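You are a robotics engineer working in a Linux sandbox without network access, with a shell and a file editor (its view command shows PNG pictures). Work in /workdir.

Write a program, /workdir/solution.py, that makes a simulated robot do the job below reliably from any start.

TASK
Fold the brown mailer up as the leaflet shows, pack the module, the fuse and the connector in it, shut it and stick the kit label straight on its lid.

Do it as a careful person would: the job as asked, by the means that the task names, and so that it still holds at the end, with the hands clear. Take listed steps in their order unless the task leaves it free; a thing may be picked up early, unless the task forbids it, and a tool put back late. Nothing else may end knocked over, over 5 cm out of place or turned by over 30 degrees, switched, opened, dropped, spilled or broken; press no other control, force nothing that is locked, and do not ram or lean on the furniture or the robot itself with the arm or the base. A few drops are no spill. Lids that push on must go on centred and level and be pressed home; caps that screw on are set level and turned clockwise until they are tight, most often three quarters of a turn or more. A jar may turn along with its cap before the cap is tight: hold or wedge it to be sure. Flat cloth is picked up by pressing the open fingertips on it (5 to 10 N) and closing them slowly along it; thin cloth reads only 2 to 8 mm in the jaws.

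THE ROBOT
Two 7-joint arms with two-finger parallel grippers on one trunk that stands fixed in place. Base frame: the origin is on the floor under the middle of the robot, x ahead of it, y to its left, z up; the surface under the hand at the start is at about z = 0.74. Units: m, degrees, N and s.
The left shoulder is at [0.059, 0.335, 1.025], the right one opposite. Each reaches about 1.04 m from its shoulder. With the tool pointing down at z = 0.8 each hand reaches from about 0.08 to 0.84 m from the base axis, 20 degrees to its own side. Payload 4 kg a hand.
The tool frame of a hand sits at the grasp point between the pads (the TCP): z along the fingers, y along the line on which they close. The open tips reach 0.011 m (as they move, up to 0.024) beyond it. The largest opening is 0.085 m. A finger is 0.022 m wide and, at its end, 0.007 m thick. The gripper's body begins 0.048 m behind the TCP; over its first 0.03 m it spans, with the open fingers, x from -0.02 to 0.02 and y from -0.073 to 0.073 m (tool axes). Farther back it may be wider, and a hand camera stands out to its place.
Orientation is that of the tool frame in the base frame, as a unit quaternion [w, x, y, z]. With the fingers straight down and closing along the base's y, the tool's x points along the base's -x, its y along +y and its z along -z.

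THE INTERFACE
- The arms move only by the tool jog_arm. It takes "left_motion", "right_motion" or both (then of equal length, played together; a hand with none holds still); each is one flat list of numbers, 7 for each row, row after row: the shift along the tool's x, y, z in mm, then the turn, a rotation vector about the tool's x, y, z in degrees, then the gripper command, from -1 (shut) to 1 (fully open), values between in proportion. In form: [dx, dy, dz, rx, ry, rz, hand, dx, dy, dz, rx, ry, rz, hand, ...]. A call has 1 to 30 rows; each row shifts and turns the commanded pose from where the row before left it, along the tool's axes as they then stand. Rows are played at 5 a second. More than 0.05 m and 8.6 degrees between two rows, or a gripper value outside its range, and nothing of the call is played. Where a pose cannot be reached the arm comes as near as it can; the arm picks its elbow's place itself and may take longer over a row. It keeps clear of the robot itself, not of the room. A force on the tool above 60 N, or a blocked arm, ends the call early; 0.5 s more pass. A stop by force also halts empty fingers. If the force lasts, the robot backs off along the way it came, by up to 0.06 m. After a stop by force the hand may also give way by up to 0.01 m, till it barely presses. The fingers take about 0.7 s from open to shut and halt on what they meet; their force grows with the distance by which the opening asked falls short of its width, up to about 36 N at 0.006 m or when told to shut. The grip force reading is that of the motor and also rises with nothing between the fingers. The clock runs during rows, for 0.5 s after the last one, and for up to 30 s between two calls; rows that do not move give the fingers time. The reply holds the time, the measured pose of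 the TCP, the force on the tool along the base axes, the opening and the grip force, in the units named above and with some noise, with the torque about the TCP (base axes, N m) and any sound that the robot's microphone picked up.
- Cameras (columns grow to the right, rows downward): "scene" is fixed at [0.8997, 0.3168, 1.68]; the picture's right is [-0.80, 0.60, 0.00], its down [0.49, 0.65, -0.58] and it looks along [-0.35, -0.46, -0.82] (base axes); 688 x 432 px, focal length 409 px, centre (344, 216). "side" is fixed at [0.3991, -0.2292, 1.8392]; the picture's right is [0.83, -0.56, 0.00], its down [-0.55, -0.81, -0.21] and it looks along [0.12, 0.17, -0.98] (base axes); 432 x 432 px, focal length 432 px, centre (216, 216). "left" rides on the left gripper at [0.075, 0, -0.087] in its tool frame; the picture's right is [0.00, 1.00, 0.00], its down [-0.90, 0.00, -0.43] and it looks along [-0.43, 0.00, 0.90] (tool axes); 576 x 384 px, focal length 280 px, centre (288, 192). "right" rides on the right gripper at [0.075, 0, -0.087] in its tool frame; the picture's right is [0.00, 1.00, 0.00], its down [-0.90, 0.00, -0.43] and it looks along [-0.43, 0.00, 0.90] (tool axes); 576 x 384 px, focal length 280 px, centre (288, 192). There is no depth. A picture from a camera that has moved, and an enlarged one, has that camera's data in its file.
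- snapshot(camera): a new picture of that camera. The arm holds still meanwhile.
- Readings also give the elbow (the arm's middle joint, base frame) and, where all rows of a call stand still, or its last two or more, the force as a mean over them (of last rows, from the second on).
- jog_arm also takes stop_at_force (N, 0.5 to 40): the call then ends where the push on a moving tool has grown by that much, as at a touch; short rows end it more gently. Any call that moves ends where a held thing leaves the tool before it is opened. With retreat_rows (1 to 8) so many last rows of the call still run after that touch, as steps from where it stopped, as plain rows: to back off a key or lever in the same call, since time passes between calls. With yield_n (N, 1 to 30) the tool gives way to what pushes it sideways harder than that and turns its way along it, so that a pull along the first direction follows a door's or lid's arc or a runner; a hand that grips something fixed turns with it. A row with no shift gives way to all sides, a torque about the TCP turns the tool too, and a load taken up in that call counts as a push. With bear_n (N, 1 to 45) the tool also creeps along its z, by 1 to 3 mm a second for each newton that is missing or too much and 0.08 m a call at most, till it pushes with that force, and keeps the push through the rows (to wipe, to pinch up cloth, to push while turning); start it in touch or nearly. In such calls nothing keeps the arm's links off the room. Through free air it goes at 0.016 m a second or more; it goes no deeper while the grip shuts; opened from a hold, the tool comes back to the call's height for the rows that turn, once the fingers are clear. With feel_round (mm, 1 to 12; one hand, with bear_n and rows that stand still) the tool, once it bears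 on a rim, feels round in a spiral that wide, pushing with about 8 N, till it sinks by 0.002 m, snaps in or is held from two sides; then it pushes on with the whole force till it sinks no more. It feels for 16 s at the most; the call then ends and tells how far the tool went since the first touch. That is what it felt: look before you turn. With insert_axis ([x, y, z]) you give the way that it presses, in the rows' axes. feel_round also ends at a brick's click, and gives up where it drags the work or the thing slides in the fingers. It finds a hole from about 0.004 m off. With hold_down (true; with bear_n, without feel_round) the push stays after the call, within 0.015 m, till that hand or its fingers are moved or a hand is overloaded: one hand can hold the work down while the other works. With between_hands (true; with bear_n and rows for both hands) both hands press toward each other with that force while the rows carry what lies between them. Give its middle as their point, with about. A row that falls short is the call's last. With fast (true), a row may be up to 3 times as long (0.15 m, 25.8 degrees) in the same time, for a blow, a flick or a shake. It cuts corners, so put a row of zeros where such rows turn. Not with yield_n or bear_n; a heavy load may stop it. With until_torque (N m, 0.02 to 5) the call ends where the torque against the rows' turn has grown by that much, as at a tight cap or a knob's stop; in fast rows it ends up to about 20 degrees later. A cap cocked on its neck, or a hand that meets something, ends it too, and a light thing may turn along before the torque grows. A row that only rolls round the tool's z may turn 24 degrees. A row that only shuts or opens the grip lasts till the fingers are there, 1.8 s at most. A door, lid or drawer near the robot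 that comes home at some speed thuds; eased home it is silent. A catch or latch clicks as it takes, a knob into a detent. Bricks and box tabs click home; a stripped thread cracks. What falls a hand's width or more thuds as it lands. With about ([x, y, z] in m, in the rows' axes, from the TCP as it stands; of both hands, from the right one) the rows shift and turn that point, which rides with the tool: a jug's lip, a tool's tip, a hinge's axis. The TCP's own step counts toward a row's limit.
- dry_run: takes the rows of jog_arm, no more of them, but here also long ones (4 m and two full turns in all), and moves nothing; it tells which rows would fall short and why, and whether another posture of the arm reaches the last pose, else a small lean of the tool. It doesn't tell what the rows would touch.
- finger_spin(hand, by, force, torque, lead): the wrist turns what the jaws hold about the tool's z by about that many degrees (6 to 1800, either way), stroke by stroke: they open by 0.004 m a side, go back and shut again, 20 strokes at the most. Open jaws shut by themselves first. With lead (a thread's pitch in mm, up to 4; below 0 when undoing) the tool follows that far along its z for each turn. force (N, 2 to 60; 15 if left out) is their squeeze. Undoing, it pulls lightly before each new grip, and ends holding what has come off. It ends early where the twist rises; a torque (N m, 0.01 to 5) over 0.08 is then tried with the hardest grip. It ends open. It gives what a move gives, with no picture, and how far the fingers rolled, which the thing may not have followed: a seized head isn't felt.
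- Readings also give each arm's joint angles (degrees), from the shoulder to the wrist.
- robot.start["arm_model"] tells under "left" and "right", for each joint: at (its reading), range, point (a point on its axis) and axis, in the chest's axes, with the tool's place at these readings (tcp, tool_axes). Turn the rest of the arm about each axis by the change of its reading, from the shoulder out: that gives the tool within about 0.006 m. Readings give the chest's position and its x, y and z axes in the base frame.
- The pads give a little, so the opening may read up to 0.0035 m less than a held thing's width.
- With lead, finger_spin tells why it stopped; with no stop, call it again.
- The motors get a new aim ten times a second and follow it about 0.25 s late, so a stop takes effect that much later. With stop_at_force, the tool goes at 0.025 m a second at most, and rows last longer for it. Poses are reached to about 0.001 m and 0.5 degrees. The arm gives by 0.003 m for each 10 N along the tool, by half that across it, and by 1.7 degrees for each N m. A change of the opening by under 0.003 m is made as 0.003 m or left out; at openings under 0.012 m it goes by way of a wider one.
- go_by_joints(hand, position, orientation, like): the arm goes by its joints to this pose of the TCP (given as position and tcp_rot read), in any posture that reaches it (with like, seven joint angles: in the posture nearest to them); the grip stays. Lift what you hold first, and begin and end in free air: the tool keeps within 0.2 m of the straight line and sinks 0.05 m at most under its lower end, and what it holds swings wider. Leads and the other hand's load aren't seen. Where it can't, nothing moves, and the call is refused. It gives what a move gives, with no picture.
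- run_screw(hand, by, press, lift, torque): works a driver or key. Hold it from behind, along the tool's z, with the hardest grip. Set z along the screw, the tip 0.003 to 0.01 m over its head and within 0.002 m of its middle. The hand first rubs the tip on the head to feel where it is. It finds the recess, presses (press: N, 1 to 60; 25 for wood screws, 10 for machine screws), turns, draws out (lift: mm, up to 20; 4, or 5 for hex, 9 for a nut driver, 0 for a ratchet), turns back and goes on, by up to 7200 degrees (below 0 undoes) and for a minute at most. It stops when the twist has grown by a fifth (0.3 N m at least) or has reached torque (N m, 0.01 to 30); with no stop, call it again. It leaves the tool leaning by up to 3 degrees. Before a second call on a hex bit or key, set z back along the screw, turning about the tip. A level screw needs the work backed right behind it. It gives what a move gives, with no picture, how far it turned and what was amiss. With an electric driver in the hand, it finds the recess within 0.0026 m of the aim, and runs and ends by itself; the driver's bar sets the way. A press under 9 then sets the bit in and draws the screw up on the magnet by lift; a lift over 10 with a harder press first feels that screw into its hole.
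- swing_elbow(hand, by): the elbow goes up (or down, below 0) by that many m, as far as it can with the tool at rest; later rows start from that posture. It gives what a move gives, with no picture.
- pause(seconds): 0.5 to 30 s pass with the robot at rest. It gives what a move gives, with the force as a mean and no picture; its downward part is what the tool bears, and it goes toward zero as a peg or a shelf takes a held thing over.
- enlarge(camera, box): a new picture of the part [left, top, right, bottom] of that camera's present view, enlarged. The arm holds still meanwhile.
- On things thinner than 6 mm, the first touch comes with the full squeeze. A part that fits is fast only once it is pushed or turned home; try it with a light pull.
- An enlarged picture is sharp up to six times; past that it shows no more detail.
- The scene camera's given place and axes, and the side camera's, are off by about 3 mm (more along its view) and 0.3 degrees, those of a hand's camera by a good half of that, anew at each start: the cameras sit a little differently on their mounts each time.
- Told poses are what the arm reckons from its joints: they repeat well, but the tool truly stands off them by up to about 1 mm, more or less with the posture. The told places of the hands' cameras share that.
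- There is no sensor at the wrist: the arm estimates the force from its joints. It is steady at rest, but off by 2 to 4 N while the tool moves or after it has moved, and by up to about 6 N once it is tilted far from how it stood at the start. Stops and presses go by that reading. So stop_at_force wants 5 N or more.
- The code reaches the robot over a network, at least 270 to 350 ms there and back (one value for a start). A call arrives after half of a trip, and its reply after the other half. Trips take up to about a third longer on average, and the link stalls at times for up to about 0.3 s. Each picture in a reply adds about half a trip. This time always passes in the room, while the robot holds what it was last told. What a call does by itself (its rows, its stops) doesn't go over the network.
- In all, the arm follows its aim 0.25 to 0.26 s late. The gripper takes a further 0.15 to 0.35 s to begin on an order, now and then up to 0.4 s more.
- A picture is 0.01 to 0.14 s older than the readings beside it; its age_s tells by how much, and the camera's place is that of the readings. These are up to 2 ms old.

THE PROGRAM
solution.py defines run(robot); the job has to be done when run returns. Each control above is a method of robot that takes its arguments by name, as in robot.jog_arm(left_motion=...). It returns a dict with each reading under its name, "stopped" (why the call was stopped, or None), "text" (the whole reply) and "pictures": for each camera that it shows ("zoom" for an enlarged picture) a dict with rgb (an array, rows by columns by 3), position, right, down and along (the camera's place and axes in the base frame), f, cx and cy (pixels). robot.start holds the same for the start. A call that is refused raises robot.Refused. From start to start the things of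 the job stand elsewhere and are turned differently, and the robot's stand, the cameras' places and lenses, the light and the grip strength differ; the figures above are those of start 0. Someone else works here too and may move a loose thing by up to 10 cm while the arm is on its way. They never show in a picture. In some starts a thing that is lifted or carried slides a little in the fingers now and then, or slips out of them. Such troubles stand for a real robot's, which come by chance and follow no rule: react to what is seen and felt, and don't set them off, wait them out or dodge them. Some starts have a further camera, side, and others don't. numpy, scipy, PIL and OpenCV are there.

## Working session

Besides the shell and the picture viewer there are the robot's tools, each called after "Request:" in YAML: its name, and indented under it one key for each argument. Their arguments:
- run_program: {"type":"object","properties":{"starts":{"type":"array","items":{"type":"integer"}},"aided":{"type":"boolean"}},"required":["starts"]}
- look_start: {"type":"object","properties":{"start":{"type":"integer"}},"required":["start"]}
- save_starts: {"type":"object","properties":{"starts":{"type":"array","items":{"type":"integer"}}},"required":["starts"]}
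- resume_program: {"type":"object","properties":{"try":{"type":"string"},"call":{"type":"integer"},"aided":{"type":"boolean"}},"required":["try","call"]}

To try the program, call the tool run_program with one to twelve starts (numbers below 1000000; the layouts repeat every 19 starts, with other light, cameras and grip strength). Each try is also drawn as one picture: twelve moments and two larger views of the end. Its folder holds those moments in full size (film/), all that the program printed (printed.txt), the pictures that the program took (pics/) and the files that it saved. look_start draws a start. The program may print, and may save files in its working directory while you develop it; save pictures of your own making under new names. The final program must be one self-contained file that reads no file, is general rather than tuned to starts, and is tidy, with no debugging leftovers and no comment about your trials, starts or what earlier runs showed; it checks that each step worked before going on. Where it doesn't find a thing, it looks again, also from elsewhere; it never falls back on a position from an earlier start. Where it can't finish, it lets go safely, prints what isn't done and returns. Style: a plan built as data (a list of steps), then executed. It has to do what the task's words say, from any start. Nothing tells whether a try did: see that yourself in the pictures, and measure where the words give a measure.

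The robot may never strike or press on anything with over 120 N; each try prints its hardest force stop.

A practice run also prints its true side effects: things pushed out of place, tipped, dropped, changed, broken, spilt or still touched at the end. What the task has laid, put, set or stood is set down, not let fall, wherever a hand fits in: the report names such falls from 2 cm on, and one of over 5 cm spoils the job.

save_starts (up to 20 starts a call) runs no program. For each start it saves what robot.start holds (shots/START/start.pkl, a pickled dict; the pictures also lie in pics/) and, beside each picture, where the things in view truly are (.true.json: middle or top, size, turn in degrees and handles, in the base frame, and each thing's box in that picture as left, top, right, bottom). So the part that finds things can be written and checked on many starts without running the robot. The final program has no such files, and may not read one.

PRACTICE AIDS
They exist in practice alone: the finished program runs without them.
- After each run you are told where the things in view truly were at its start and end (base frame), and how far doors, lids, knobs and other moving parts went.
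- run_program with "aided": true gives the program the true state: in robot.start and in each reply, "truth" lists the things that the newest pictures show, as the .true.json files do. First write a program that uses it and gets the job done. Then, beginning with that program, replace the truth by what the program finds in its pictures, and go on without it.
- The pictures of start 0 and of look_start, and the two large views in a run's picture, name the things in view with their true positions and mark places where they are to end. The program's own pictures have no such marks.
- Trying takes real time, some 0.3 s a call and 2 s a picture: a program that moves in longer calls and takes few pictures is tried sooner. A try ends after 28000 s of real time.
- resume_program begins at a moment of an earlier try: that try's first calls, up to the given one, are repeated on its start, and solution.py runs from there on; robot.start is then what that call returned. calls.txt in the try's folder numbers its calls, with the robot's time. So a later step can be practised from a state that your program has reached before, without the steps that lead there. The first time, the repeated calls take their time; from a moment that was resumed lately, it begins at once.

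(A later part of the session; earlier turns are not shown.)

```bash
cd /workdir && cat src/60_job.py
```

```text
# ---------------------------------------------------------------- the steps

BACK_UP = {"back": 88, "lid": -3, "flap": 0, ("back ear", 1): -20, ("back ear", -1): -20}
FRONT_UP = {"front": 90, ("front ear", 1): -25, ("front ear", -1): -25}


class Job:
    """The steps of the job. Each looks before it acts, and raises Trouble if it didn't work."""

    def __init__(self, robot):
        self.arms = Arms(robot)
        self.sight = Sight(self.arms)
        self.room = self.label = None
        self.side = 1        # which way round the blank is laid for its first two folds
        self.grasp = None    # the hand that holds the label, and its swing
        self.pinned = False  # whether the label already sticks to the lid
        self.way_back = {}   # for a hand that carries something, the poses that put it back

    def recover(self, for_good):
        """Put back what is carried, let go of the mailer and get both hands up."""
        arms = self.arms
        keeps = None if for_good or self.grasp is None else self.grasp[0]
        for hand in sorted(HANDS, key=lambda hand: 1.2 < arms.gap(hand) < 7):
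            if hand == keeps:
                with suppress(Trouble):
                    arms.go(hand, arms.aim[hand].shift(Z * 60))
                continue
            if hand in self.way_back:
                with suppress(Trouble):
                    self.put_back(hand, *self.way_back.pop(hand))
            if arms.aim[hand].at[2] < arms.table + HIGH - 30:
                with suppress(Trouble):
                    arms.withdraw(hand, 50, max(30, arms.aim[hand].gap))
            with suppress(Trouble):
                self.rest(hand)

    def put_back(self, hand, over, *path):
        if norm(over.at[:2] - self.arms.aim[hand].at[:2]) > 30:
            self.arms.travel({hand: self.arms.above(hand, over).grip(over.gap)})
        self.arms.go(hand, over, *path)

    # ---- looking

    def rest(self, *hands):
        self.arms.travel({hand: self.arms.resting(hand) for hand in hands})
        for hand in hands:
            with suppress(Trouble):
                self.arms.unwind(hand)

    def view(self, hand, target, camera=X, distance=HIGH):
        self.arms.travel({hand: self.arms.viewpoint(hand, target, camera, distance)})
        return self.sight.snap(hand)

    def look(self, hands, expected=None, at=(0, 0, 0)):
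        """Look at the mailer with these hands, each from its own side, and fit it anew."""
        middle = self.sight.frame().to_base(at)
        self.arms.travel({hand: self.arms.viewpoint(hand, middle + Y * 170 * OUTWARD[hand])
                          for hand in hands})
        self.sight.update([self.sight.snap(hand) for hand in hands], expected)

    def close_views(self):
        """See the blank with each camera turned both ways, which shows how the cameras sit."""
        middle = self.sight.frame().to_base(Y * 45)
        for hand in HANDS:
            self.rest(OTHER[hand])
            away = (middle - self.arms.shoulder[hand]) * [1, 1, 0]
            target = middle - unit(away) * max(0, norm(away) - 620)
            yield from (self.view(hand, target, camera, 320) for camera in (Y, -Y))

    def survey(self):
        """Find the mailer, the parts and the label, true the cameras and map the table."""
        arms, sight, views = self.arms, self.sight, []
        self.rest(*HANDS)
        for x, tilt in ((400, 0), (560, 25)):
            arms.travel({hand: Pose(np.array([x, 240 * OUTWARD[hand], arms.table + 390]),
                                    lean(-X, tilt, X), OPEN) for hand in HANDS})
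            views += [sight.snap(hand) for hand in HANDS]
        sight.state = sight.search(sight.state, views)
        views += self.close_views()
        sight.update(views)
        sight.state = sight.refine(sight.state, views, {**sight.PLACE, **sight.MOUNTS}, [2, 2, 1])
        if sight.misfit(sight.state, views) > 0.01:
            raise Trouble("the pictures of the mailer don't agree")
        sight.find_edge(views)
        self.label = sight.spot_label(views)
        for x, y in ((620, 300), (350, 380), (500, 150)):
            for hand in HANDS:
                if len(sight.parts) < len(PARTS) or self.label is None:
                    self.rest(OTHER[hand])
                    views.append(self.view(hand, np.array([x, y * OUTWARD[hand], arms.table])))
                    sight.parts, self.label = sight.find_parts(views), sight.spot_label(views)
        missing = [name for name in PARTS if name not in sight.parts] + ["label"] * (not self.label)
        if missing:
            raise Trouble("not found: " + ", ".join(missing))
        self.room = Room(arms, sight, views, self.label)

    # ---- making room and moving the mailer

    def cage(self, start, turn, notch="ear"):
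        """For each hand the corner and the camera's side that suit this turn of the blank."""
        middle, end = (Frame(start.origin, start.yaw + turn * k) for k in (0.5, 1))
        corners = np.array(list(product((1, -1), (1, -1) if notch == "ear" else (1,))))
        sideways = (corners * NOTCHES[notch][0]) @ middle.axes[1, :2]

        def roll(hand, hold):
            return max(abs(self.arms.roll(hand, in_notch(frame, *hold)))
                       for frame in (start, middle, end))

        return {hand: min(((notch, corners[np.argmax(OUTWARD[hand] * sideways)], camera)
                           for camera in (1, -1)), key=partial(roll, hand)) for hand in HANDS}

    def in_reach(self, holds):
        return all(self.arms.slack(hand, *in_notch(self.sight.frame(), *hold, 6)[:2]) > 4
                   for hand, hold in holds.items())

    def plan_laying(self, side):
        start = self.sight.frame()
        turn = wrap(90 + 90 * side - start.yaw)
        holds = self.cage(start, turn)
        cost, frames, taken = self.room.plan_slide(start, turn, {}, caging(holds),
                                                   wall_stances(side))
        cost += abs(turn) / 60 + max(0, abs(turn) - 135) + 30 * (not self.in_reach(holds))
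        return cost, frames, taken

    def plan_turning(self, start):
        side = self.side
        grips = [(side_hand(-side), on_front(Frame([0, 0, 0], 0, side)))]
        return self.room.plan_slide(start, wrap(90 - start.yaw), {**BACK_UP, **FRONT_UP}, grips,
                                    tray_stances())

    def clear_way(self):
        """Put aside the parts that lie where the mailer or the hands will need to be."""
        self.rest(*HANDS)
        plans = {side: self.plan_laying(side) for side in (1, -1)}
        self.side = min(plans, key=lambda side: plans[side][0])
        _, frames, taken = plans[self.side]
        self.put_aside(np.vstack([taken, self.plan_turning(frames[-1])[2]]))

    def put_aside(self, taken):
        """Move the parts that lie among these points."""
        names = [name for name in PARTS if self.room.crowds(taken, self.sight.parts[name].origin)]
        for name in names:
            self.park(name, taken, *self.pick(name))

    def park(self, name, taken, hand, tilt):
        spot = Frame(self.room.parking(name, taken, hand), self.sight.parts[name].yaw)
        self.set_down(hand, name, on_part(spot, tilt).shift(Z), 40)
        self.sight.parts[name] = spot

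    def draw_near(self):
        """If the blank lies too far off to be turned, draw it nearer by its wings."""
        start = self.sight.frame()
        turning, pulling = self.cage(start, wrap(-start.yaw, 180)), self.cage(start, 0, "wing")
        if not self.in_reach(turning) and self.in_reach(pulling):
            _, frames, taken = self.room.plan_slide(start, 0, {}, caging(pulling), caging(turning))
            self.put_aside(taken)
            self.slide(pulling, frames)

    def lay_sideways(self):
        """Turn the flat blank between both hands until its lid points to one side."""
        self.look(HANDS)
        _, frames, taken = self.plan_laying(self.side)
        self.put_aside(taken)
        self.slide(self.cage(frames[0], wrap(frames[-1].yaw - frames[0].yaw)), frames)

    def slide(self, holds, frames):
        """Lead the flat blank through these frames, with each hand in one of its notches."""
        arms = self.arms

        def caged(frame, play):
            return {hand: in_notch(frame, *hold, play) for hand, hold in holds.items()}

        arms.travel({hand: arms.above(hand, caged(frames[0], 6)[hand], 230) for hand in HANDS})
        self.glance(*HANDS)
        start = self.sight.frame()
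        if norm(start.origin - frames[0].origin) > 8:
            raise Trouble("the blank has been moved")
        arms.move({hand: [pose.shift(Z * 12).slow(2)] for hand, pose in caged(start, 6).items()})
        for hand in HANDS:
            arms.trim(hand)
        arms.move({hand: [caged(start, 6)[hand].slow(3), caged(start, 2.5)[hand].slow(3)]
                   + [caged(frame, 2.5)[hand].slow(2) for frame in frames[1:]] for hand in HANDS})
        arms.move({hand: [pose.shift(Z * 3).slow(3), pose.shift(Z * 40)]
                   for hand, pose in caged(frames[-1], 6).items()})
        self.check_moved(frames[-1], HANDS)

    def check_moved(self, goal, hands):
        self.sight.state.update(x=goal.origin[0], y=goal.origin[1], yaw=goal.yaw)
        self.look(hands)
        frame = self.sight.frame()
        if norm(frame.origin - goal.origin) > 20 or abs(wrap(frame.yaw - goal.yaw)) > 8:
            raise Trouble("the mailer didn't follow the hands")

    def turn_to_robot(self):
        """Lead the mailer round by its front wall until the lid is towards the robot."""
        hand = side_hand(-self.side)
        self.look(HANDS)
        _, frames, taken = self.plan_turning(self.sight.frame())
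        self.put_aside(taken)
        self.hold_front(hand, self.side, 0)
        if norm(self.sight.frame().origin - frames[0].origin) > 8:
            raise Trouble("the mailer has been moved")
        grip = on_front(Frame(Z * 0.5, 0, self.side))
        self.arms.go(hand, *[carried(grip, frame) for frame in frames])
        self.let_go(hand)
        self.check_moved(frames[-1], HANDS)

    # ---- holding

    def glance(self, *hands):
        """Fit the mailer anew from where the hands are, in case it has been moved."""
        self.sight.update([self.sight.snap(hand) for hand in hands])

    def hover(self, hand, pose_on):
        """Go over a pose that depends on the mailer's place, and see that place from there."""
        for _ in range(3):
            pose = pose_on()
            self.arms.travel({hand: self.arms.above(hand, pose).grip(OPEN)})
            self.glance(hand)
            if norm(pose_on().at - pose.at) < 15:
                return pose_on()
        raise Trouble("the mailer doesn't stay put")

    def let_go(self, hand):
        self.arms.withdraw(hand, 50, max(30, self.arms.aim[hand].gap))
        self.arms.travel({hand: self.arms.above(hand, self.arms.aim[hand])})

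    def bear(self, hand, pose, force):
        """From just over a pose, go down on what is there and keep pushing on it."""
        self.arms.go(hand, pose.shift(Z * 2).slow(2), pose.shift(-Z * 10).slow(4))
        self.arms.press(hand, force)

    def hold_floor(self, hand, stance, force):
        self.rest(OTHER[hand])
        pose = self.hover(hand, lambda: on_floor(self.sight.frame(self.side), *stance))
        self.arms.approach(hand, pose.shift(Z * 200), pose.shift(Z * 14))
        self.bear(hand, pose, force)

    def hold_front(self, hand, side, down=10):
        """Pinch the front wall far from the given end, set it upright and push it down."""
        arms = self.arms
        self.rest(OTHER[hand])
        pose = self.hover(hand, lambda: on_front(self.sight.frame(side),
                                                 self.sight.state["front"], 34))
        arms.approach(hand, pose.shift(Z * 50))
        shut = on_front(self.sight.frame(side), self.sight.state["front"])
        arms.go(hand, pose.slow(3), pose, shut.slow(6))
        if not 1.2 < arms.gap(hand) < 6:
            raise Trouble("the fingers missed the front wall")
        grip = on_front(self.sight.frame(side))
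        arms.go(hand, grip.slow(3), grip.shift(-Z * down).slow(3))
        self.sight.state["front"] = 90
        return grip

    # ---- folding

    def require(self, what, key, low, high):
        if not low <= self.sight.state[key] <= high:
            raise Trouble(f"{what} stands at {self.sight.state[key]:.0f} degrees")

    def overfold(self, hand, pose_at, start, top, back):
        """Bend a crease well past square and keep it there, since card springs back."""
        self.arms.go(hand, *[pose_at(angle) for angle in through([start, top], 6)])
        self.arms.settle(hand, pose_at(top))
        self.arms.wait(6)
        self.arms.go(hand, *[pose_at(angle) for angle in steps(top, back, 8)])

    def lift_edge(self, hand, fork, angles, pushes):
        """Raise a flat edge by the pad's friction until it stays high enough to get under."""
        arms = self.arms
        beside = fork.beside(6, 0, 7)
        arms.approach(hand, fork.beside(8, 200, 7), fork.beside(8, 10, 7))
        arms.go(hand, beside.shift(-Z * 4).slow(4), beside.shift(-Z * 4))
        fork.frame = fork.frame.shifted(Z * (arms.measured(hand).at - beside.at)[2])
        arms.go(hand, fork.beside(5, -1, 7).slow(2), fork.beside(-pushes[0], -1, 7).slow(4))
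        shares = np.linspace(0, 1, 15)
        arms.go(hand, *[fork.rubbing(np.multiply(angles, share), push) for share, push in
                        zip(shares, np.interp(shares, np.linspace(0, 1, len(pushes)), pushes))])
        arms.wait(3)
        arms.go(hand, *[fork.rubbing(np.multiply(angles, share), push)
                        for share, push in ((0.8, 0.7 * pushes[-1]), (0.6, 0), (0.45, -6))])

    def raise_back(self):
        arms, sight = self.arms, self.sight
        hand, holder = flat_hands(self.side)
        self.hold_floor(holder, (0, -32, -Y, 50, -X), 40)
        self.look([hand], at=(0, 60, 0))
        if sight.state.get("back", 0) < 30:
            fork = Fork(sight.frame(self.side), BACK, 0)
            self.lift_edge(hand, fork, (5, 28, 9), [4, 4])
            keys = [(0, 10, 0, 22, 38), (8, 20, 2, 22, 45), (30, 27, 2, 22, 20), (50, 27, 2, 22, 5),
                    (104, 27, 2, 22, 0)]
            arms.go(hand, fork.beside(8, 4.5, 38), fork.under(*keys[0]).slow(3), *fork.sweep(*keys))
            arms.wait(3)
            arms.go(hand, *fork.sweep(keys[-1], (55, 10, 2, 22, 0)))
            self.look([hand], {"back": 58}, (0, 120, 0))
            self.require("the back wall", "back", 30, 110)
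        frame = sight.frame(self.side)

        def pushing(angle):
            axes = lean(Y, np.interp(angle, [90, 130], [45, 32]), Y)
            return behind(frame, "back", {"back": angle}, 42, 0, axes)

        start, outward = min(50, sight.state["back"] - 5), frame.axes @ Y
        arms.approach(hand, pushing(start).shift(outward * 150 + Z * 150),
                      pushing(start).shift(outward * 100), pushing(start).shift(outward * 10))
        self.overfold(hand, pushing, start, 154, 80)
        arms.go(hand, pushing(80).shift(outward * 60), pushing(80).shift(outward * 120 + Z * 100))
        arms.withdraw(holder, 50)
        sight.state.update(BACK_UP)
        sight.loose = ["back"]
        self.look(HANDS, {"back": 88})
        self.require("the back wall", "back", 80, 100)

    def raise_front(self):
        arms, sight = self.arms, self.sight
        holder, hand = flat_hands(self.side)
        self.hold_floor(holder, (60, 13, X, 20, -Y), 50)
        self.look([hand], at=(0, -60, 0))
        frame = sight.frame(self.side)
        fork, wall = Fork(frame, FRONT, -28), sight.state.get("front", 0)
        if wall < 15:
            self.lift_edge(hand, Fork(frame, FRONT, 25), [42], [14, 14, 12, 7])
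        else:
            arms.approach(hand, fork.beside(8, 200, 7), fork.beside(8, 30, 7))
        keys = [(15, 12, 38), (45, 12, 20), (90, 12, 5), (110, 12, 15), (137, 12, 35)]
        arms.go(hand, fork.beside(8, 4.5, 38), fork.under(*keys[0]).slow(3), *fork.sweep(*keys))
        self.overfold(hand, lambda angle: fork.under(angle, 12, 35), 137, 152, 137)
        arms.go(hand, *fork.sweep(keys[4], keys[3], (75, 12, 10)))
        arms.withdraw(holder, 50)
        sight.state.update(FRONT_UP)
        self.look(HANDS, {"front": 90})
        self.require("the front wall", "front", 78, 100)

    def fold_ears(self, side):
        arms, sight, hand = self.arms, self.sight, side_hand(side)

        def see(ears):
            end = sight.frame(side).to_base(X * 110)
            sight.update([self.view(hand, end, Y * OUTWARD[hand], 250)], ears)

        self.hold_front(OTHER[hand], side)
        ears = [(name, side) for name in EARS]
        see({ear: sight.state[ear] for ear in ears})
        for ear in ears:
            self.push_ear(*ear)
        see(dict.fromkeys(ears, 90))
        self.let_go(OTHER[hand])
        for ear in ears:
            self.require(f"the {ear[0]}", ear, 65, 125)

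    def push_ear(self, name, side):
        """Push an ear round, from behind wherever it has sprung to."""
        arms, hand = self.arms, side_hand(side)
        frame, angles = self.sight.frame(side), self.sight.angles(side)
        if angles[name] > 65:
            return

        def pushing(angle, off=0):
            return at_ear(frame, {**angles, name: angle}, name, off)

        start, outward = min(EARS[name][0], angles[name] - 10), frame.axes @ X
        ready = pushing(start, 10)
        arms.approach(hand, ready.shift(outward * 30 + Z * 200), ready.shift(outward * 25 + Z * 10))
        arms.go(hand, ready)
        self.overfold(hand, pushing, start, 155, 80)
        arms.go(hand, pushing(80).shift(outward * 50 + Z * 15))

    def right_back(self, hand, side):
        """Push the back wall upright by the flap, so that its ears stand no higher than the rim."""
        frame, angles = self.sight.frame(side), self.sight.angles()
        if angles["back"] + 0.7 * angles["lid"] > 84.5:
            return

        def pushing(angle, off=0):
            return behind(frame, "flap", {**angles, "back": angle}, 30, 45, lean(X, 35, X), off)

        start, end = pushing(angles["back"], 35), 97 - angles["lid"]
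        self.arms.approach(hand, start.shift(Z * 50), start)
        self.arms.go(hand, *[pushing(angle) for angle in through([angles["back"], end], 4)])
        self.arms.wait(4)
        self.arms.go(hand, pushing(88).slow(4), pushing(88, 25), pushing(88, 25).back(50))
        self.look([hand], {"back": 89})

    def raise_side(self, side):
        """Tip the tray to get under a side wall, stand it up and bend its two upper creases."""
        arms, sight, hand = self.arms, self.sight, side_hand(side)
        holder = OTHER[hand]
        grip = self.hold_front(holder, side)
        self.look([hand])
        self.right_back(hand, side)
        fork = Fork(sight.frame(side), SIDE, -6)
        keys = [(5, 3, 3, 22, 45), (25, 7, 7, 27, 40), (45, 4, 4, 30, 30), (75, 4, 4, 33, 15),
                (88, 6, 6, 33, 12), (90, 45, 10, 33, 12), (90, 80, 12, 33, 12),
                (90, 100, 12, 33, 12)]
        arms.approach(hand, fork.beside(15, 200, 45), fork.beside(15, 70, 45))
        arms.go(holder, grip.slow(2), grip.shift(Z * 32).slow(4))
        arms.go(hand, fork.beside(12, 5, 45), fork.under(*keys[0]).slow(4))
        arms.go(holder, grip.slow(4), grip.shift(-Z * 10).slow(2))
        arms.go(hand, *fork.sweep(*keys))
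        arms.wait(4)
        arms.go(hand, *fork.sweep(keys[-1], (85, 55, 5, 33, 12), (45, 45, 0, 30, 15)))
        sight.state["strip", side] = 51
        self.look([hand], {("outer", side): 52, ("inner", side): 12})
        self.let_go(holder)
        self.require("the side wall", ("outer", side), 35, 95)
        self.require("the inner wall", ("inner", side), -15, 60)

    def roll_over(self, hand, side):
        """Roll the inner wall in over the ears, with the other finger backing the outer wall."""
        arms, frame = self.arms, self.sight.frame(side)
        now = [self.sight.state[name, side] for name in SIDE]
        arms.approach(hand, astride(frame, *now, 30, 40, 60, 50).shift(Z * 60),
                      astride(frame, *now, 30, 40, 60, 50), astride(frame, *now, 30, 40, 60, 8))
        arms.go(hand, *[astride(frame, angle, 58, 15, 30, 40, 60) for angle in steps(45, 90, 5)])
        keys = [(90, 58, 15, 30, 40), (90, 90, 20, 32, 30), (90, 95, 45, 44, 12),
                (90, 92, 62, 48, 3), (90, 85, 80, 47, 0)]
        arms.go(hand, *[astride(frame, *key).slow(2) for key in through(keys, 9)])
        arms.go(hand, on_wall(frame, 13, 6).slow(6), on_wall(frame, 6, 6).slow(4))

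    def lock_side(self, side, tabs):
        """Close up a side wall and press it down, until so many tabs in all have clicked home."""
        arms, sight, hand = self.arms, self.sight, side_hand(side)
        self.hold_front(OTHER[hand], side)
        self.look([hand], {key: sight.state[key] for key in (("outer", side), ("inner", side))})
        if sight.state["inner", side] < 75:
            self.right_back(hand, side)
            self.roll_over(hand, side)
        else:
            arms.approach(hand, on_wall(sight.frame(side), 90, 36))
            arms.go(hand, on_wall(sight.frame(side), 7, 36).slow(8))
        wall = partial(on_wall, sight.frame(side))
        for _ in range(4):
            arms.go(hand, wall(7, 26).slow(4), *[wall(z, 0) for z in (7, 8, 9, 10, 11, 12, 12)])
            if arms.gap(hand) < 11:
                break
        else:
            raise Trouble("the inner wall doesn't close up to the outer one")
        arms.go(hand, wall(0, 0).slow(6), wall(8, 0).slow(2), wall(8, 30).slow(5), wall(90, 30),
                wall(90, 0).slow(5))
        for y in (-6, -30, 22):
            over, home = wall(66, 0, 85.5, y), wall(48, 0, 85.5, y)
            arms.go(hand, over, home.slow(8), over.slow(3))
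            if arms.clicks >= tabs:
                break
        sight.state.update({(name, side): 90 for name in SIDE + ("front ear", "back ear")})
        self.look([hand], {("outer", side): 90, ("inner", side): 90})
        self.let_go(OTHER[hand])
        self.require("the side wall", ("outer", side), 82, 98)
        if arms.clicks < tabs:
            raise Trouble("the tabs haven't clicked")
        sight.state.update({"back": 89, ("outer", side): 90, ("inner", side): 90})
        sight.loose = ["lid"]
```

```bash
cd /workdir && cat src/70_pack.py; cat tmp/fake.py; cat tmp/fakerep.py
```

```text
    # ---- the parts

    def seek(self, name):
        """Look for a part where it last was, then all over the table."""
        last = self.sight.parts[name].origin
        for x, y in [last[:2], (450, 330), (620, 200), (400, 60), (450, -150)]:
            hand = "left" if y > -120 else "right"
            self.rest(OTHER[hand])
            found = self.sight.find_parts([self.view(hand, np.array([x, y, last[2]]))])
            self.sight.parts.update(found)
            if name in found:
                return
        raise Trouble(f"the {name} isn't to be seen")

    def pick(self, name):
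        """Take a part by its long sides; gives the hand, and how far it had to lean."""
        arms, sight = self.arms, self.sight
        width = PARTS[name][1]
        for _ in range(4):
            known = sight.parts[name]
            hand = "left" if known.origin[1] > -120 else "right"
            away = heading(known.origin - arms.shoulder[hand])
            part = Frame(known.origin, away + wrap(known.yaw - away, 180))
            self.rest(OTHER[hand])
            hover = arms.viewpoint(hand, part.origin, part.axes @ X, 150)
            arms.approach(hand, hover)
            seen = sight.find_parts([sight.snap(hand)]).get(name)
            if seen is None:
                self.seek(name)
                continue
            sight.parts[name] = seen
            if norm(seen.origin - known.origin) < 25:
                break
        else:
            raise Trouble(f"the {name} doesn't stay put")
        part = sight.parts[name] = Frame(seen.origin, part.yaw + wrap(seen.yaw - part.yaw, 180))
        tilt = max(sorted(range(-35, 36, 5), key=abs),
                   key=lambda tilt: min(4, arms.slack(hand, *on_part(part, tilt)[:2])))
        shut, loose = (on_part(part, tilt, width).grip(gap) for gap in (0, width + 18))
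        arms.go(hand, loose.shift(Z * 40).slow(4))
        arms.trim(hand)
        arms.go(hand, loose.slow(4), shut.slow(6))
        self.way_back[hand] = [shut.shift(Z * 110), shut.shift(Z * 15), shut.shift(Z).slow(3),
                               loose.slow(5)]
        arms.go(hand, shut.shift(Z * 15).slow(3), shut.shift(Z * 35).slow(2))
        self.check_held(hand, name)
        return hand, tilt

    def check_held(self, hand, name):
        if not min(PARTS[name][1:]) - 8 < self.arms.gap(hand) < PARTS[name][1] + 6:
            del self.way_back[hand]
            raise Trouble(f"the {name} isn't in the fingers")

    def set_down(self, hand, name, pose, height, via=None):
        """Carry a part to a pose, no higher than need be, and let it go there."""
        arms = self.arms
        width = arms.gap(hand)
        pose = pose.shift(pose.axes[:, 2] * (tip_reach(0) - tip_reach(width)))
        over = pose.shift(Z * height)
        mailer = KDTree(self.sight.frame().to_base(skin(self.sight.state)))
        first = over if via is None else over.shift(via)
        points = np.vstack([hull(step) - Z * 12 for step in arms.route(hand, first)])
        if mailer.query(points)[0].min() < 25 or self.room.clearance(points).min() < 10:
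            arms.travel({hand: arms.above(hand, first)})
        else:
            arms.travel({hand: first})
        arms.go(hand, first, over)
        arms.trim(hand)
        self.check_held(hand, name)
        arms.go(hand, pose.shift(Z * 14), pose.slow(4))
        self.check_held(hand, name)
        del self.way_back[hand]
        arms.go(hand, pose.grip(width + 9).slow(5), over.grip(width + 9))

    def pack(self, name, x):
        """Set a part crosswise on the floor, the hand leaning clear of the walls and the lid."""
        length, width, _ = PARTS[name]
        if name in self.packed("left"):
            return
        hand, tilt = self.pick(name)
        if tilt:  # only an upright hand fits into the tray
            taken = self.sight.frame().to_base(taken_up(self.sight.state, tray_stances()))
            self.park(name, taken, hand, tilt)
            hand, tilt = self.pick(name)
        if tilt:
            raise Trouble(f"the {name} can't be taken from straight above")
        frame, tilt = self.sight.frame(), 14 * np.sign(x)
        axes = rotation(X * 5) @ lean(-X, tilt, -Y)
        z = CARD + 1 + GRASP + width / 2 * abs(sin(tilt)) + length / 2 * sin(5)
        via = frame.axes @ [190 * OUTWARD[hand] - x, -40, 0]
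        self.set_down(hand, name, frame.tip(np.array([x, 2, z]), axes), 75, via)
        self.arms.go(hand, self.arms.aim[hand].shift(frame.axes @ [0, -25, 60]))
        if name not in self.packed(hand):
            raise Trouble(f"the {name} isn't in the tray")

    def packed(self, hand):
        view = self.view(hand, self.sight.frame().to_base(-Y * 60))
        self.sight.update([view])
        frame = self.sight.frame()
        return [name for name, part in self.sight.find_parts([view]).items()
                if (abs(frame.from_base(part.origin)[:2]) < [70, 30]).all()]

    # ---- the lid

    def fold_wing(self, side):
        arms, sight, hand = self.arms, self.sight, side_hand(side)
        holder = OTHER[hand]
        self.rest(hand)
        grip = self.pinch_flap(holder, -side, -10, 0)
        arms.go(holder, grip.shift(-Z * 8).slow(3))
        frame, angles = sight.frame(side), sight.angles(side)

        def pushing(angle, off=0):
            return behind(frame, "wing", {**angles, "wing": angle}, 39, 180.5, lean(X, 55, -Y), off)

        start, outward = pushing(0, 12), frame.axes @ X
        arms.approach(hand, start.shift(outward * 70 + Z * 100), start.shift(outward * 50 + Z * 10))
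        arms.go(hand, start)
        self.overfold(hand, pushing, 0, 152, 80)
        arms.go(hand, pushing(80).shift(outward * 70 + Z * 10))
        self.let_go(holder)
        self.look(HANDS, {("wing", side): 92})
        self.require("the lid's wing", ("wing", side), 75, 120)

    def pinch_flap(self, hand, side, out, slant):
        arms, sight = self.arms, self.sight
        self.look([hand])
        frame, angles = sight.frame(side), sight.angles()
        wide, shut = (on_flap(frame, angles, out, slant, gap) for gap in (40, 0))
        arms.travel({hand: arms.above(hand, wide, HIGH + 20)})
        arms.go(hand, wide.back(75 - out).slow(2))
        arms.trim(hand)
        arms.go(hand, wide, wide, shut.slow(6))
        if not 1.2 < arms.gap(hand) < 7:
            raise Trouble("the fingers missed the flap")
        return shut

    def hold_rim(self, side):
        """Bear on the top of a side wall, out of the lid's way."""
        hand = side_hand(side)
        self.look([hand])
        frame = self.sight.frame(side)
        pose = frame.tip(np.array([93.5, 0, 62]), lean(X, 30, X), OPEN)
        self.arms.approach(hand, pose.shift(frame.axes @ [60, 0, 170]),
                           pose.shift(frame.axes @ [8, 0, 22]))
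        self.bear(hand, pose, 25)

    def fold_flap(self):
        arms, sight = self.arms, self.sight
        self.rest("left")
        self.hold_rim(-1)
        self.pinch_flap("left", 1, 14, 35)
        frame, now = sight.frame(), sight.angles()

        def bending(lid, flap, gap=0):
            return on_flap(frame, {"back": 89, "lid": lid, "flap": flap}, 14, 35, gap)

        keys = [(now["lid"] + now["back"] - 89, now["flap"]), (-6, 20), (-12, 45), (-15, 72)]
        arms.go("left", *[bending(*key) for key in through(keys, 5)])
        arms.wait(5)
        loose = bending(-5, 44, 24)
        arms.go("left", *[bending(*key) for key in steps((-15, 72), (-5, 44), 5)], loose.slow(5),
                loose.back(60))
        self.look(["left"], {"flap": 39})
        self.let_go("right")
        self.require("the flap", "flap", 25, 75)

    def open_lid(self):
        """Push a half-shut lid back by the edge of its flap, until it stays upright."""
        frame, angles = self.sight.frame(), self.sight.angles()

        def pushing(lid):
            edge, _, _ = on_panel("flap", {**angles, "lid": lid}, LENGTH["flap"])
            return frame.touch(edge - Z * 12, Y, lean(X, 0, X))

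        start = pushing(angles["lid"]).shift(frame.axes @ Y * -12)
        self.arms.approach("left", start.shift(Z * 100), start)
        self.overfold("left", pushing, angles["lid"], -35, 5)
        self.arms.go("left", pushing(5).shift(frame.axes @ [0, -20, 40]))
        self.look(["left"], {"lid": 0, "flap": angles["flap"]})
        self.require("the lid", "lid", -15, 15)

    def shut_lid(self):
        """Draw the lid over by its flap, lead the flap in behind the front wall, press it home."""
        arms, sight = self.arms, self.sight
        self.look(HANDS, {key: sight.state[key] for key in ("lid", "flap")})
        self.rest("left")
        self.hold_rim(-1)
        self.look(["left"])
        if sight.state["lid"] > 15:
            self.open_lid()
        frame, now = sight.frame(), sight.angles()
        hooks = [(now["lid"] + now["back"] - 90, now["flap"], 38, 0), (12, 52, 39, 0),
                 (24, 66, 40, 0), (30, 82, 40, 0), (36, 98, 39, 0), (44, 112, 38, 10)]
        spans = [(44, 112, 38, 45), (56, 114, 33, 36), (64, 114, 29, 33), (72, 109, 26, 33)]
        pushes = [(72, 28, 36), (73, 20, 56), (80, 10, 66), (90, 3, 66)]
        arms.approach("left", hooking(frame, *hooks[0]).shift(Z * 50), hooking(frame, *hooks[0], 8))
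        arms.go("left", *[hooking(frame, *key) for key in through(hooks[:4], 4)])
        if norm(arms.lag("left")) > 9:
            raise Trouble("the flap doesn't bend")
        arms.go("left", *[hooking(frame, *key) for key in through(hooks[3:], 4)[1:]],
                *[spanning(frame, *key) for key in through(spans, 2.5)[1:]],
                *[on_lid(frame, *key) for key in through(pushes, 2.5)[1:]])
        home = on_lid(frame, *pushes[-1])
        arms.go("left", home.shift(-Z * 5).slow(4))
        arms.wait(6)
        arms.go("left", home.shift(Z * 10).slow(4))
        self.let_go("right")
        self.look(HANDS, {"lid": 90, "flap": 90})
        self.require("the lid", "lid", 84, 97)
        sight.state["flap"] = 90

    # ---- the label

    def label_grasp(self):
        """The hand, and the swing and tilt with which it best gets at a free corner."""
        arms, options = self.arms, []
        mailer = KDTree(self.sight.frame().to_base(skin(self.sight.state)))
        for hand, swing, tilt in product(HANDS, (0, -15, -30, -45), (75, 70, 65)):
            poses = sum(peeling(self.label, hand, swing, tilt), [])
            points = np.vstack([hull(pose)[8:] for pose in poses])
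            reach = min(arms.slack(hand, pose.at, pose.axes) for pose in poses)
            room = min(self.room.clearance(points[points[:, 2] > arms.table + 80]).min(),
                       mailer.query(points)[0].min() - 30, norm(points[:, :2]).min() - 180)
            crossing = OUTWARD[hand] * self.label.origin[1] < 0
            score = min(reach, room / 3, 8) + swing / 15 + tilt / 4 - 7 * crossing
            options.append((score, hand, swing, tilt))
        return max(options)[1:]

    def take_label(self):
        """Pinch the label at a corner that stands out from the feeder, and peel it off."""
        arms, sight = self.arms, self.sight
        hand = "right" if self.label.origin[1] < 0 else "left"
        self.rest(OTHER[hand])
        for distance in (HIGH - FEEDER, 150):
            view = self.view(hand, self.label.to_base(Y * 25), X, distance)
            guess = sight.spot_label([view]) or self.label
            self.label = nudged(guess, *sight.fit_label(view, guess))
        self.rest(hand)
        hand, swing, tilt = self.label_grasp()
        way_in, (loose, shut), way_up = peeling(self.label, hand, swing, tilt)
        arms.approach(hand, *way_in)
        arms.go(hand, loose.slow(4), shut.slow(6))
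        self.way_back[hand] = [way_up[-1], shut.slow(8), loose.slow(5)]
        arms.go(hand, *way_up)
        self.grasp = hand, swing

    def label_place(self, side):
        mailer = self.sight.frame()
        return Frame(mailer.to_base([0, 1.6, 59]), mailer.yaw + 180, side)

    def lay_label(self):
        """Bring the label over the lid, see how it hangs, pin it down and slide the fingers out."""
        arms, sight = self.arms, self.sight
        if self.pinned:
            return
        if self.grasp is None:
            self.take_label()
        hand, swing = self.grasp
        pin = OTHER[hand]
        place = frame = self.label_place(-OUTWARD[hand])

        def laying(back, height, gap=0):
            return at_corner(frame, swing, 65, gap, back, -Z).shift(Z * height)

        arms.go(hand, laying(0, 140), laying(0, 90))
        arms.trim(hand)
        view = self.view(pin, place.to_base(-X * 110), distance=HIGH - 59)
        sight.update([view])
        if norm(self.label_place(1).origin - place.origin) > 5:
            raise Trouble("the mailer has been moved")
        try:
            frame = nudged(place, *-sight.fit_label(view, place.shifted(Z * 90), True))
        except Trouble:
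            self.grasp = None
            raise
        pinning = dabbing(place, -22, 0)
        arms.approach(pin, pinning.shift(Z * 110))
        arms.go(hand, laying(-8, 40).slow(4), laying(-4, 25).slow(3), laying(-1, 11).slow(3))
        arms.go(pin, pinning.shift(Z * 15), pinning.shift(-Z * 6).slow(4))
        self.way_back, self.grasp, self.pinned = {}, None, True
        arms.go(hand, laying(-1, 11, 14).slow(5), laying(13, 11, 14).slow(4),
                laying(38, 11, 14).slow(4), laying(60, 45, 14))
        arms.withdraw(pin, 50)
        self.rest(*HANDS)

    def press_label(self):
        """Press the label down all over, and see that it lies straight."""
        place = self.label_place(1)
        self.arms.approach("left", dabbing(place, -36, 22).shift(Z * 30))
        self.arms.go("left", *[dabbing(place, x, y).shift(Z * z).slow(2) for x in (-36, -12, 12, 36)
                               for y in (22, 0, -22) for z in (8, -5, -5, 8)])
        view = self.view("left", place.origin, distance=190)
        self.rest("left")
        self.sight.update([view])
        x, y, yaw = self.sight.fit_label(view, self.label_place(1))
        if max(abs(x), abs(y)) > 15 or abs(yaw) > 5:
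            raise Trouble("the label isn't straight on the lid")

"""Kinematic dry runs of the plan on random layouts."""
exec(open('/workdir/tmp/lg.py').read().split("if __name__")[0])
import json,inspect,traceback
from multiprocessing import Pool
cv2.setNumThreads(1)
TAPE={0:28,1:38,2:24,3:28,4:38,5:34,6:44,7:44,8:38,9:29,10:24,11:34,12:38,13:38,14:34,15:34,16:44,17:28,18:28}
RUN={}
for r in sorted(glob.glob('/workdir/runs/08[58]_start*')): RUN[int(r.split('start')[1])%19]=r
class FArms(Arms):
    def elbow(s,hand,pose):
        u,f,t=s.links; w=pose.back(t).at; sh=s.shoulder[hand]; d=min(norm(w-sh),u+f-1); along,top,out=s.swing(hand,w)
        a=(d*d+u*u-f*f)/(2*d); return sh+along*a+(top*cos(10)+out*sin(10))*np.sqrt(u*u-a*a)
    def read(s,hand,name):
        return {'elbow':lambda:s.elbow(hand,s.aim[hand])/1000,'force':lambda:np.array([0,0,20.]),'joint angles':lambda:np.zeros(7)}[name]()
    def call(s,*a,**k): pass
    def measured(s,hand): return s.aim[hand] if hasattr(s,'aim') else Pose(np.array([480,250*OUTWARD[hand],1030.]),lean(X,0,-X if 0 else X),OPEN)
    def gap(s,hand):
        f=sys._getframe(1)
        if f.f_code.co_name in('check_held','set_down'): return PARTS[f.f_locals['name']][1]-1
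        return 3
    def press(s,*a): pass
    def lift_elbow(s,*a): pass
    def note(s,k,v,tag):
        key=(s.step,k)
        if v<s.M.get(key,(1e9,))[0]: s.M[key]=(float(v),tag)
    def move(s,paths,stride=30):
        rows={h:s.split(h,p,stride) for h,p in paths.items() if p}; n=max(map(len,rows.values()))
        f=sys._getframe(1); names=[]
        while f.f_code.co_name!='one': names.append(f.f_code.co_name); f=f.f_back
        tag='<'.join(x for x in names if x not in('go','move'))
        for i in list(range(0,n,2))+[n-1]:
            for h,r in rows.items(): s.aim[h]=r[min(i,len(r)-1)]
            L={}
            for h in HANDS:
                p=s.aim[h]; w=p.back(308).at; L[h]=np.vstack([np.linspace(s.elbow(h,p),w,8),np.linspace(w,p.back(110).at,6)])
            s.note('arms',norm(L['left'][:,None]-L['right'][None]).min(),tag)
            for h in rows:
                p=s.aim[h]; sl=s.slack(h,p.at,p.axes); over=norm(p.back(308).at-s.shoulder[h])-sum(s.links[:2])
                s.note('slack',sl-max(over,0),h[0]+':'+tag)
                s.note('trunk',norm(np.maximum(0,np.c_[L[h][:,0]-90,abs(L[h][:,1])-150,L[h][:,2]-1150])).min(),h[0]+':'+tag)
                if 'label' not in tag: s.note('room',s.room.clearance(hull(p)).min(),h[0]+':'+tag)
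class FSight(Sight):
    def snap(s,h): return None
    def update(s,views,expected=None):
        s.state={**s.state,**(expected or {})}
        if ('front ear',1) in (expected or {}) and 0: pass
        if s.arms.step==8: s.state['back']=76
        if s.arms.step in(11,12): s.arms.clicks+=2
    def find_parts(s,views): return dict(s.parts)
    def spot_label(s,v): return None
    def fit_label(s,*a): return np.zeros(3)
class FJob(Job):
    def survey(s):
        arms,sight=s.arms,s.sight
        src=inspect_survey
        s.rest(*HANDS); list(s.close_views())
    def close_views(self):
        for hand in HANDS:
            for camera in (Y,-Y):
                self.rest(OTHER[hand]); self.view(hand,self.sight.frame().to_base(Y*45),camera,320)
    def pack(s,name,x):
        s.inn=[]; Job.pack(s,name,x)
    def packed(s,hand):
        s.view(hand,s.sight.frame().to_base(-Y*60)); r=list(s.inn); s.inn=list(PARTS); return r
inspect_survey=None
if hasattr(Job,'close_views'): del FJob.close_views
def layout(seed):
    rng=np.random.default_rng(seed); i=seed if seed<19 else rng.choice(sorted(RUN))
    job=jobfrom(RUN[i]+'/state1.pkl')
    if seed<19: return job
    edge,yc=job.sight.edge,10*TAPE[i]-340; room=job.room; P=room.points
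    def feeder(l):
        x,y,_=np.moveaxis(l.from_base(P),-1,0); return (abs(x)<62)&(y>-37)&(y<110)
    occ=(room.distance<0)&~feeder(job.label); free=CELL*ndimage.distance_transform_edt(~occ[1])
    def clear(p): c=np.round((p[:,:2]-CORNER)/CELL).astype(int); return free[c[:,0].clip(0,199),c[:,1].clip(0,319)].min()
    for _ in range(9999):
        yaw=rng.choice([90,-90])+rng.uniform(-53,53); fr=Frame([edge+rng.uniform(155,290),yc+rng.uniform(-110,50),740],yaw).shifted(-Y*80)
        sk=fr.to_base(skin({}))
        if clear(sk)>12 and sk[:,0].min()>edge-35: break
    K=KDTree(sk[:,:2])
    for _ in range(9999):
        l=Frame([edge+rng.uniform(70,335),yc+rng.uniform(-450,-290),815],rng.uniform(-131,-49)); f=P[feeder(l)]
        if clear(f)>12 and K.query(f[:,:2])[0].min()>15: break
    else: return layout(seed+100000)
    occ[:4]|=feeder(l); parts={}
    for name in PARTS:
        for _ in range(9999):
            p=np.array([edge+rng.uniform(80,385),yc+rng.uniform(150,425),740])
            if clear(p[None])>55 and K.query(p[:2])[0]>60 and all(norm(p-q.origin)>85 for q in parts.values()) and p[0]<760: break
        parts[name]=Frame(p,rng.uniform(0,360))
    room.distance=np.array([CELL*(ndimage.distance_transform_edt(~o)-ndimage.distance_transform_edt(o)) for o in occ[:-1]]+[np.full(occ[0].shape,999)])
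    job.sight.state.update(x=fr.origin[0],y=fr.origin[1],yaw=yaw); job.sight.parts=parts; job.label=l
    return job
def one(seed):
    j0=layout(seed); job=FJob.__new__(FJob); job.__dict__.update(j0.__dict__)
    arms=job.arms=FArms(R); sight=job.sight; sight.__class__=FSight; sight.arms=job.room.arms=arms; arms.room=job.room; arms.M={}
    s=sight.state; info=dict(seed=seed,start=(round(s['x']),round(s['y']),round(wrap(s['yaw']))),edge=round(sight.edge),label=(*job.label.origin[:2].round().astype(int).tolist(),round(wrap(job.label.yaw))),parts=[p.origin[:2].round().astype(int).tolist() for p in sight.parts.values()])
    for i,(text,action,*args) in enumerate(PLAN):
        arms.step=i
        try: getattr(job,action.__name__)(*args)
        except Trouble as e: info['trouble']=(i,str(e)); break
        if action is Job.turn_to_robot: s=sight.state; info['tray']=(round(s['x']),round(s['y']))
        if action is Job.lay_sideways: s=sight.state; info['flat']=(round(s['x']),round(s['y']),job.side)
    return info,arms.M
if __name__=='__main__':
    a,b=map(int,sys.argv[1:3]); t=time.time()
    with Pool(2) as p: Rz=p.map(one,[s for s in range(a,b) if s>=19 or s in RUN],1)
    pickle.dump(Rz,open(f'/workdir/tmp/fake{sys.argv[3]}.pkl','wb')); print(time.time()-t)
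import pickle,sys,numpy as np
from collections import defaultdict
base=pickle.load(open('/workdir/tmp/fakeR.pkl','rb')); ok=defaultdict(lambda:1e9)
for info,M in base:
    for k,(v,t) in M.items(): ok[k]=min(ok[k],v)
if len(sys.argv)<2:
    for kind in('slack','arms','trunk','room'): print(kind,[round(ok[k]) for k in sorted(ok) if k[1]==kind])
    print([i['trouble'] for i,_ in base if 'trouble' in i]); sys.exit()
LIM={'slack':(-3,3),'arms':(120,10),'trunk':(60,10),'room':(0,10)}; n=0
Rz=pickle.load(open(f'/workdir/tmp/fake{sys.argv[1]}.pkl','rb'))
for info,M in Rz:
    bad=[(k[0],k[1],round(v),t) for k,(v,t) in sorted(M.items()) if v<LIM[k[1]][0] and v<ok[k]-LIM[k[1]][1]]
    if bad or 'trouble' in info:
        n+=1; print(info['seed'],info['start'],'e',info['edge'],'L',info['label'],info.get('flat'),info.get('tray'),info.get('trouble',''),*['%d %s %d %s;'%b for b in bad[:4]])
print(n,'of',len(Rz))
```

```bash
cd /workdir && cat tmp/lg.py; cat tmp/f1.py tmp/f2.py tmp/f3.py; cat tmp/sub.py; cat tmp/l.sh; cat tmp/endcheck.py; ls runs | tail -30
```

```text
exec(open('dev/load.py').read())
import sys
from PIL import Image
class R:
    start=pickle.load(open('/workdir/shots/0/start.pkl','rb'))
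def jobfrom(f):
    d=pickle.load(open(f,'rb')); job=Job(R)
    job.sight.state,job.sight.loose=d['state'],d['loose']; job.sight.parts={k:Frame(*v) for k,v in d['parts'].items()}
    job.label=Frame(*d['label']); job.side=d['side']
    job.room=Room.__new__(Room); job.room.__dict__.update(arms=job.arms,sight=job.sight,points=level_grid(740),distance=d['distance'].astype(float)); job.sight.edge=d['edge']
    return job
if __name__=='__main__':
  for f in sorted(glob.glob('/workdir/runs/07[79]_start*/state19.pkl')):
    job=jobfrom(f); self=job; arms=job.arms
    mailer = KDTree(self.sight.frame().to_base(skin(self.sight.state)))
    out=[]
    for hand in HANDS:
        frame = Frame(self.label.origin, self.label.yaw, 1 if hand == "right" else -1); o=[]
        for swing in (0, -15, -30, -45):
            for tilt in (75, 70, 65):
                poses = [at_corner(frame, swing, tilt, 24, back) for back in (0, 50)]
                points = np.vstack([hull(pose)[8:] for pose in poses])
                spare = [min(arms.slack(hand, pose.at, pose.axes) for pose in poses), self.room.clearance(points[points[:, 2] > arms.table + 80]).min() / 3, mailer.query(points)[0].min() / 3 - 10]
                o.append((round(min(*spare, 8) + swing / 15 + tilt / 4,1), swing, tilt,np.round(spare).astype(int).tolist(),poses[1].back(310).at[:2].round().astype(int).tolist()))
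        out.append(max(o))
    print(f.split('/')[3][4:],'L',*out[0],'| R',*out[1])
exec(open('/workdir/tmp/fake.py').read().split("if __name__=='__main__':\n    a,b")[0])
with Pool(2) as p:
  for info,M in p.map(one,list(map(int,sys.argv[1:])),1):
    print(info['seed'],info['start'],info.get('flat'),info.get('tray'),info.get('trouble',''),*['%d %s %d %s;'%(k[0],k[1],v,t) for k,(v,t) in sorted(M.items()) if v<{'slack':0,'room':5,'arms':125,'trunk':100}[k[1]]])
exec(open('/workdir/tmp/fake.py').read().split("if __name__=='__main__':\n    a,b")[0])
seed,step,kind,lim=int(sys.argv[1]),int(sys.argv[2]),sys.argv[3],float(sys.argv[4]); n0=FArms.note; c=[0]
def note(s,k,v,tag):
    if s.step==step and k==kind and v<lim and c[0]<8:
        c[0]+=1; h={'l':'left','r':'right'}.get(tag[0] if tag[1]==':' else 'l'); p=s.aim[h]; H=hull(p); i=s.room.clearance(H).argmin()
        print(round(v),tag,p.at.round(),p.axes[:,2].round(2),p.axes[:,0].round(2),'wrist',p.back(308).at.round(),'hull',i,H[i].round(),s.aim[OTHER[h]].at.round())
    n0(s,k,v,tag)
FArms.note=note; print(one(seed)[0])
exec(open('/workdir/tmp/fake.py').read().split("if __name__=='__main__':\n    a,b")[0])
ims=[]
for seed,tray in ((64,(384,-52)),(65,(496,-1)),(93,(497,3)),(133,(464,-30))):
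    self=layout(seed); arms=self.arms; self.sight.state.update(x=tray[0],y=tray[1],yaw=90,front=90,back=90,lid=90,flap=90,**{})
    for s in (1,-1): self.sight.state.update({(n,s):90 for n in PANELS if n not in SPINE and n!='floor'})
    mailer = KDTree(self.sight.frame().to_base(skin(self.sight.state)))
    print(seed,self.label.origin.round(),round(self.label.yaw))
    d=self.room.distance; im=np.dstack([np.uint8((d<0).sum(0)*18)]*3)
    for hand in HANDS:
        o=[]
        for swing in (0,-15,-30,-45,-60):
            tilt=70; poses = sum(peeling(self.label, hand, swing, tilt), [])
            points = np.vstack([hull(pose)[8:] for pose in poses])
            o.append((swing,round(min(arms.slack(hand, pose.at, pose.axes) for pose in poses)),round(self.room.clearance(points[points[:, 2] > arms.table + 80]).min()),round(mailer.query(points)[0].min() - 30)))
            if hand=='right' and swing==-45:
                for p in points: c=((p[:2]-CORNER)/CELL).astype(int); im[c[0]%200,c[1]%320]=(255,0,0)
        print(' ',hand,o)
    ims.append(im[::-1,::-1])
Image.fromarray(np.vstack([np.hstack(ims[:2]),np.hstack(ims[2:])])).resize((1280,800),0).save('tmp/a.png')
def sub(p,old,new):
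    p='/workdir/src/'+p
    s=open(p).read(); assert s.count(old)==1,(p,old,s.count(old)); open(p,'w').write(s.replace(old,new))
#!/bin/bash
# l.sh RUN FROM TO : log lines of steps FROM..TO without swing noise
awk -v a=$2 -v b=$3 '/^==/{on=($2>=a&&$2<=b)} on' /workdir/runs/$1/log.txt | grep -v ' swing \|row 1 elbows' | sed 's/(1 is at the shoulder)//; s/the commanded pose is now the measured one//; s/ [a-z+-]*[0-9-]*\/?//g' | cut -c1-${4:-210}
import pickle,glob,re,sys,numpy as np
for run in sorted(glob.glob(f'/workdir/runs/{sys.argv[1]}_start*')):
    T={}
    for n in sorted(int(re.findall(r'fit(\d+)',f)[0]) for f in glob.glob(run+'/fit*.pkl')):
        T.update(pickle.load(open(f'{run}/fit{n}.pkl','rb'))[4])
    cr={k[13:]:v['now'] for k,v in T.items() if 'now' in v and k.startswith('brown')}
    bad={k:round(v) for k,v in cr.items() if abs(v-90)>6.5}
    m=T['brown mailer']; l=T['kit label']; d=1000*(np.array(l['centre'])-m['centre'])
    log=open(run+'/log.txt').read()
    print(run[-11:],len(cr),'bad',bad,'label',d.round().tolist(),round((l['yaw']-m['yaw'])%360-180,1),'clicks',log.count('click'),'troubles',re.findall(r'TROUBLE (.*?) \[',log),'stops',[s for s in re.findall(r'STOP (.*)',log) if 'left the tool' not in s],'short',log.count('short by'),'trunk',log.count('NEAR trunk'),'end' if '== end' in log else 'UNFINISHED')
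085_start20
085_start21
085_start23
085_start26
085_start27
085_start28
085_start29
085_start30
085_start34
085_start35
085_start37
085_start41
086_start35
087_start35
088_start43
088_start44
088_start47
088_start50
088_start51
088_start52
088_start53
088_start54
088_start55
088_start56
088_start57
088_start60
089_start52
093_start116
093_start52
094_start57
```

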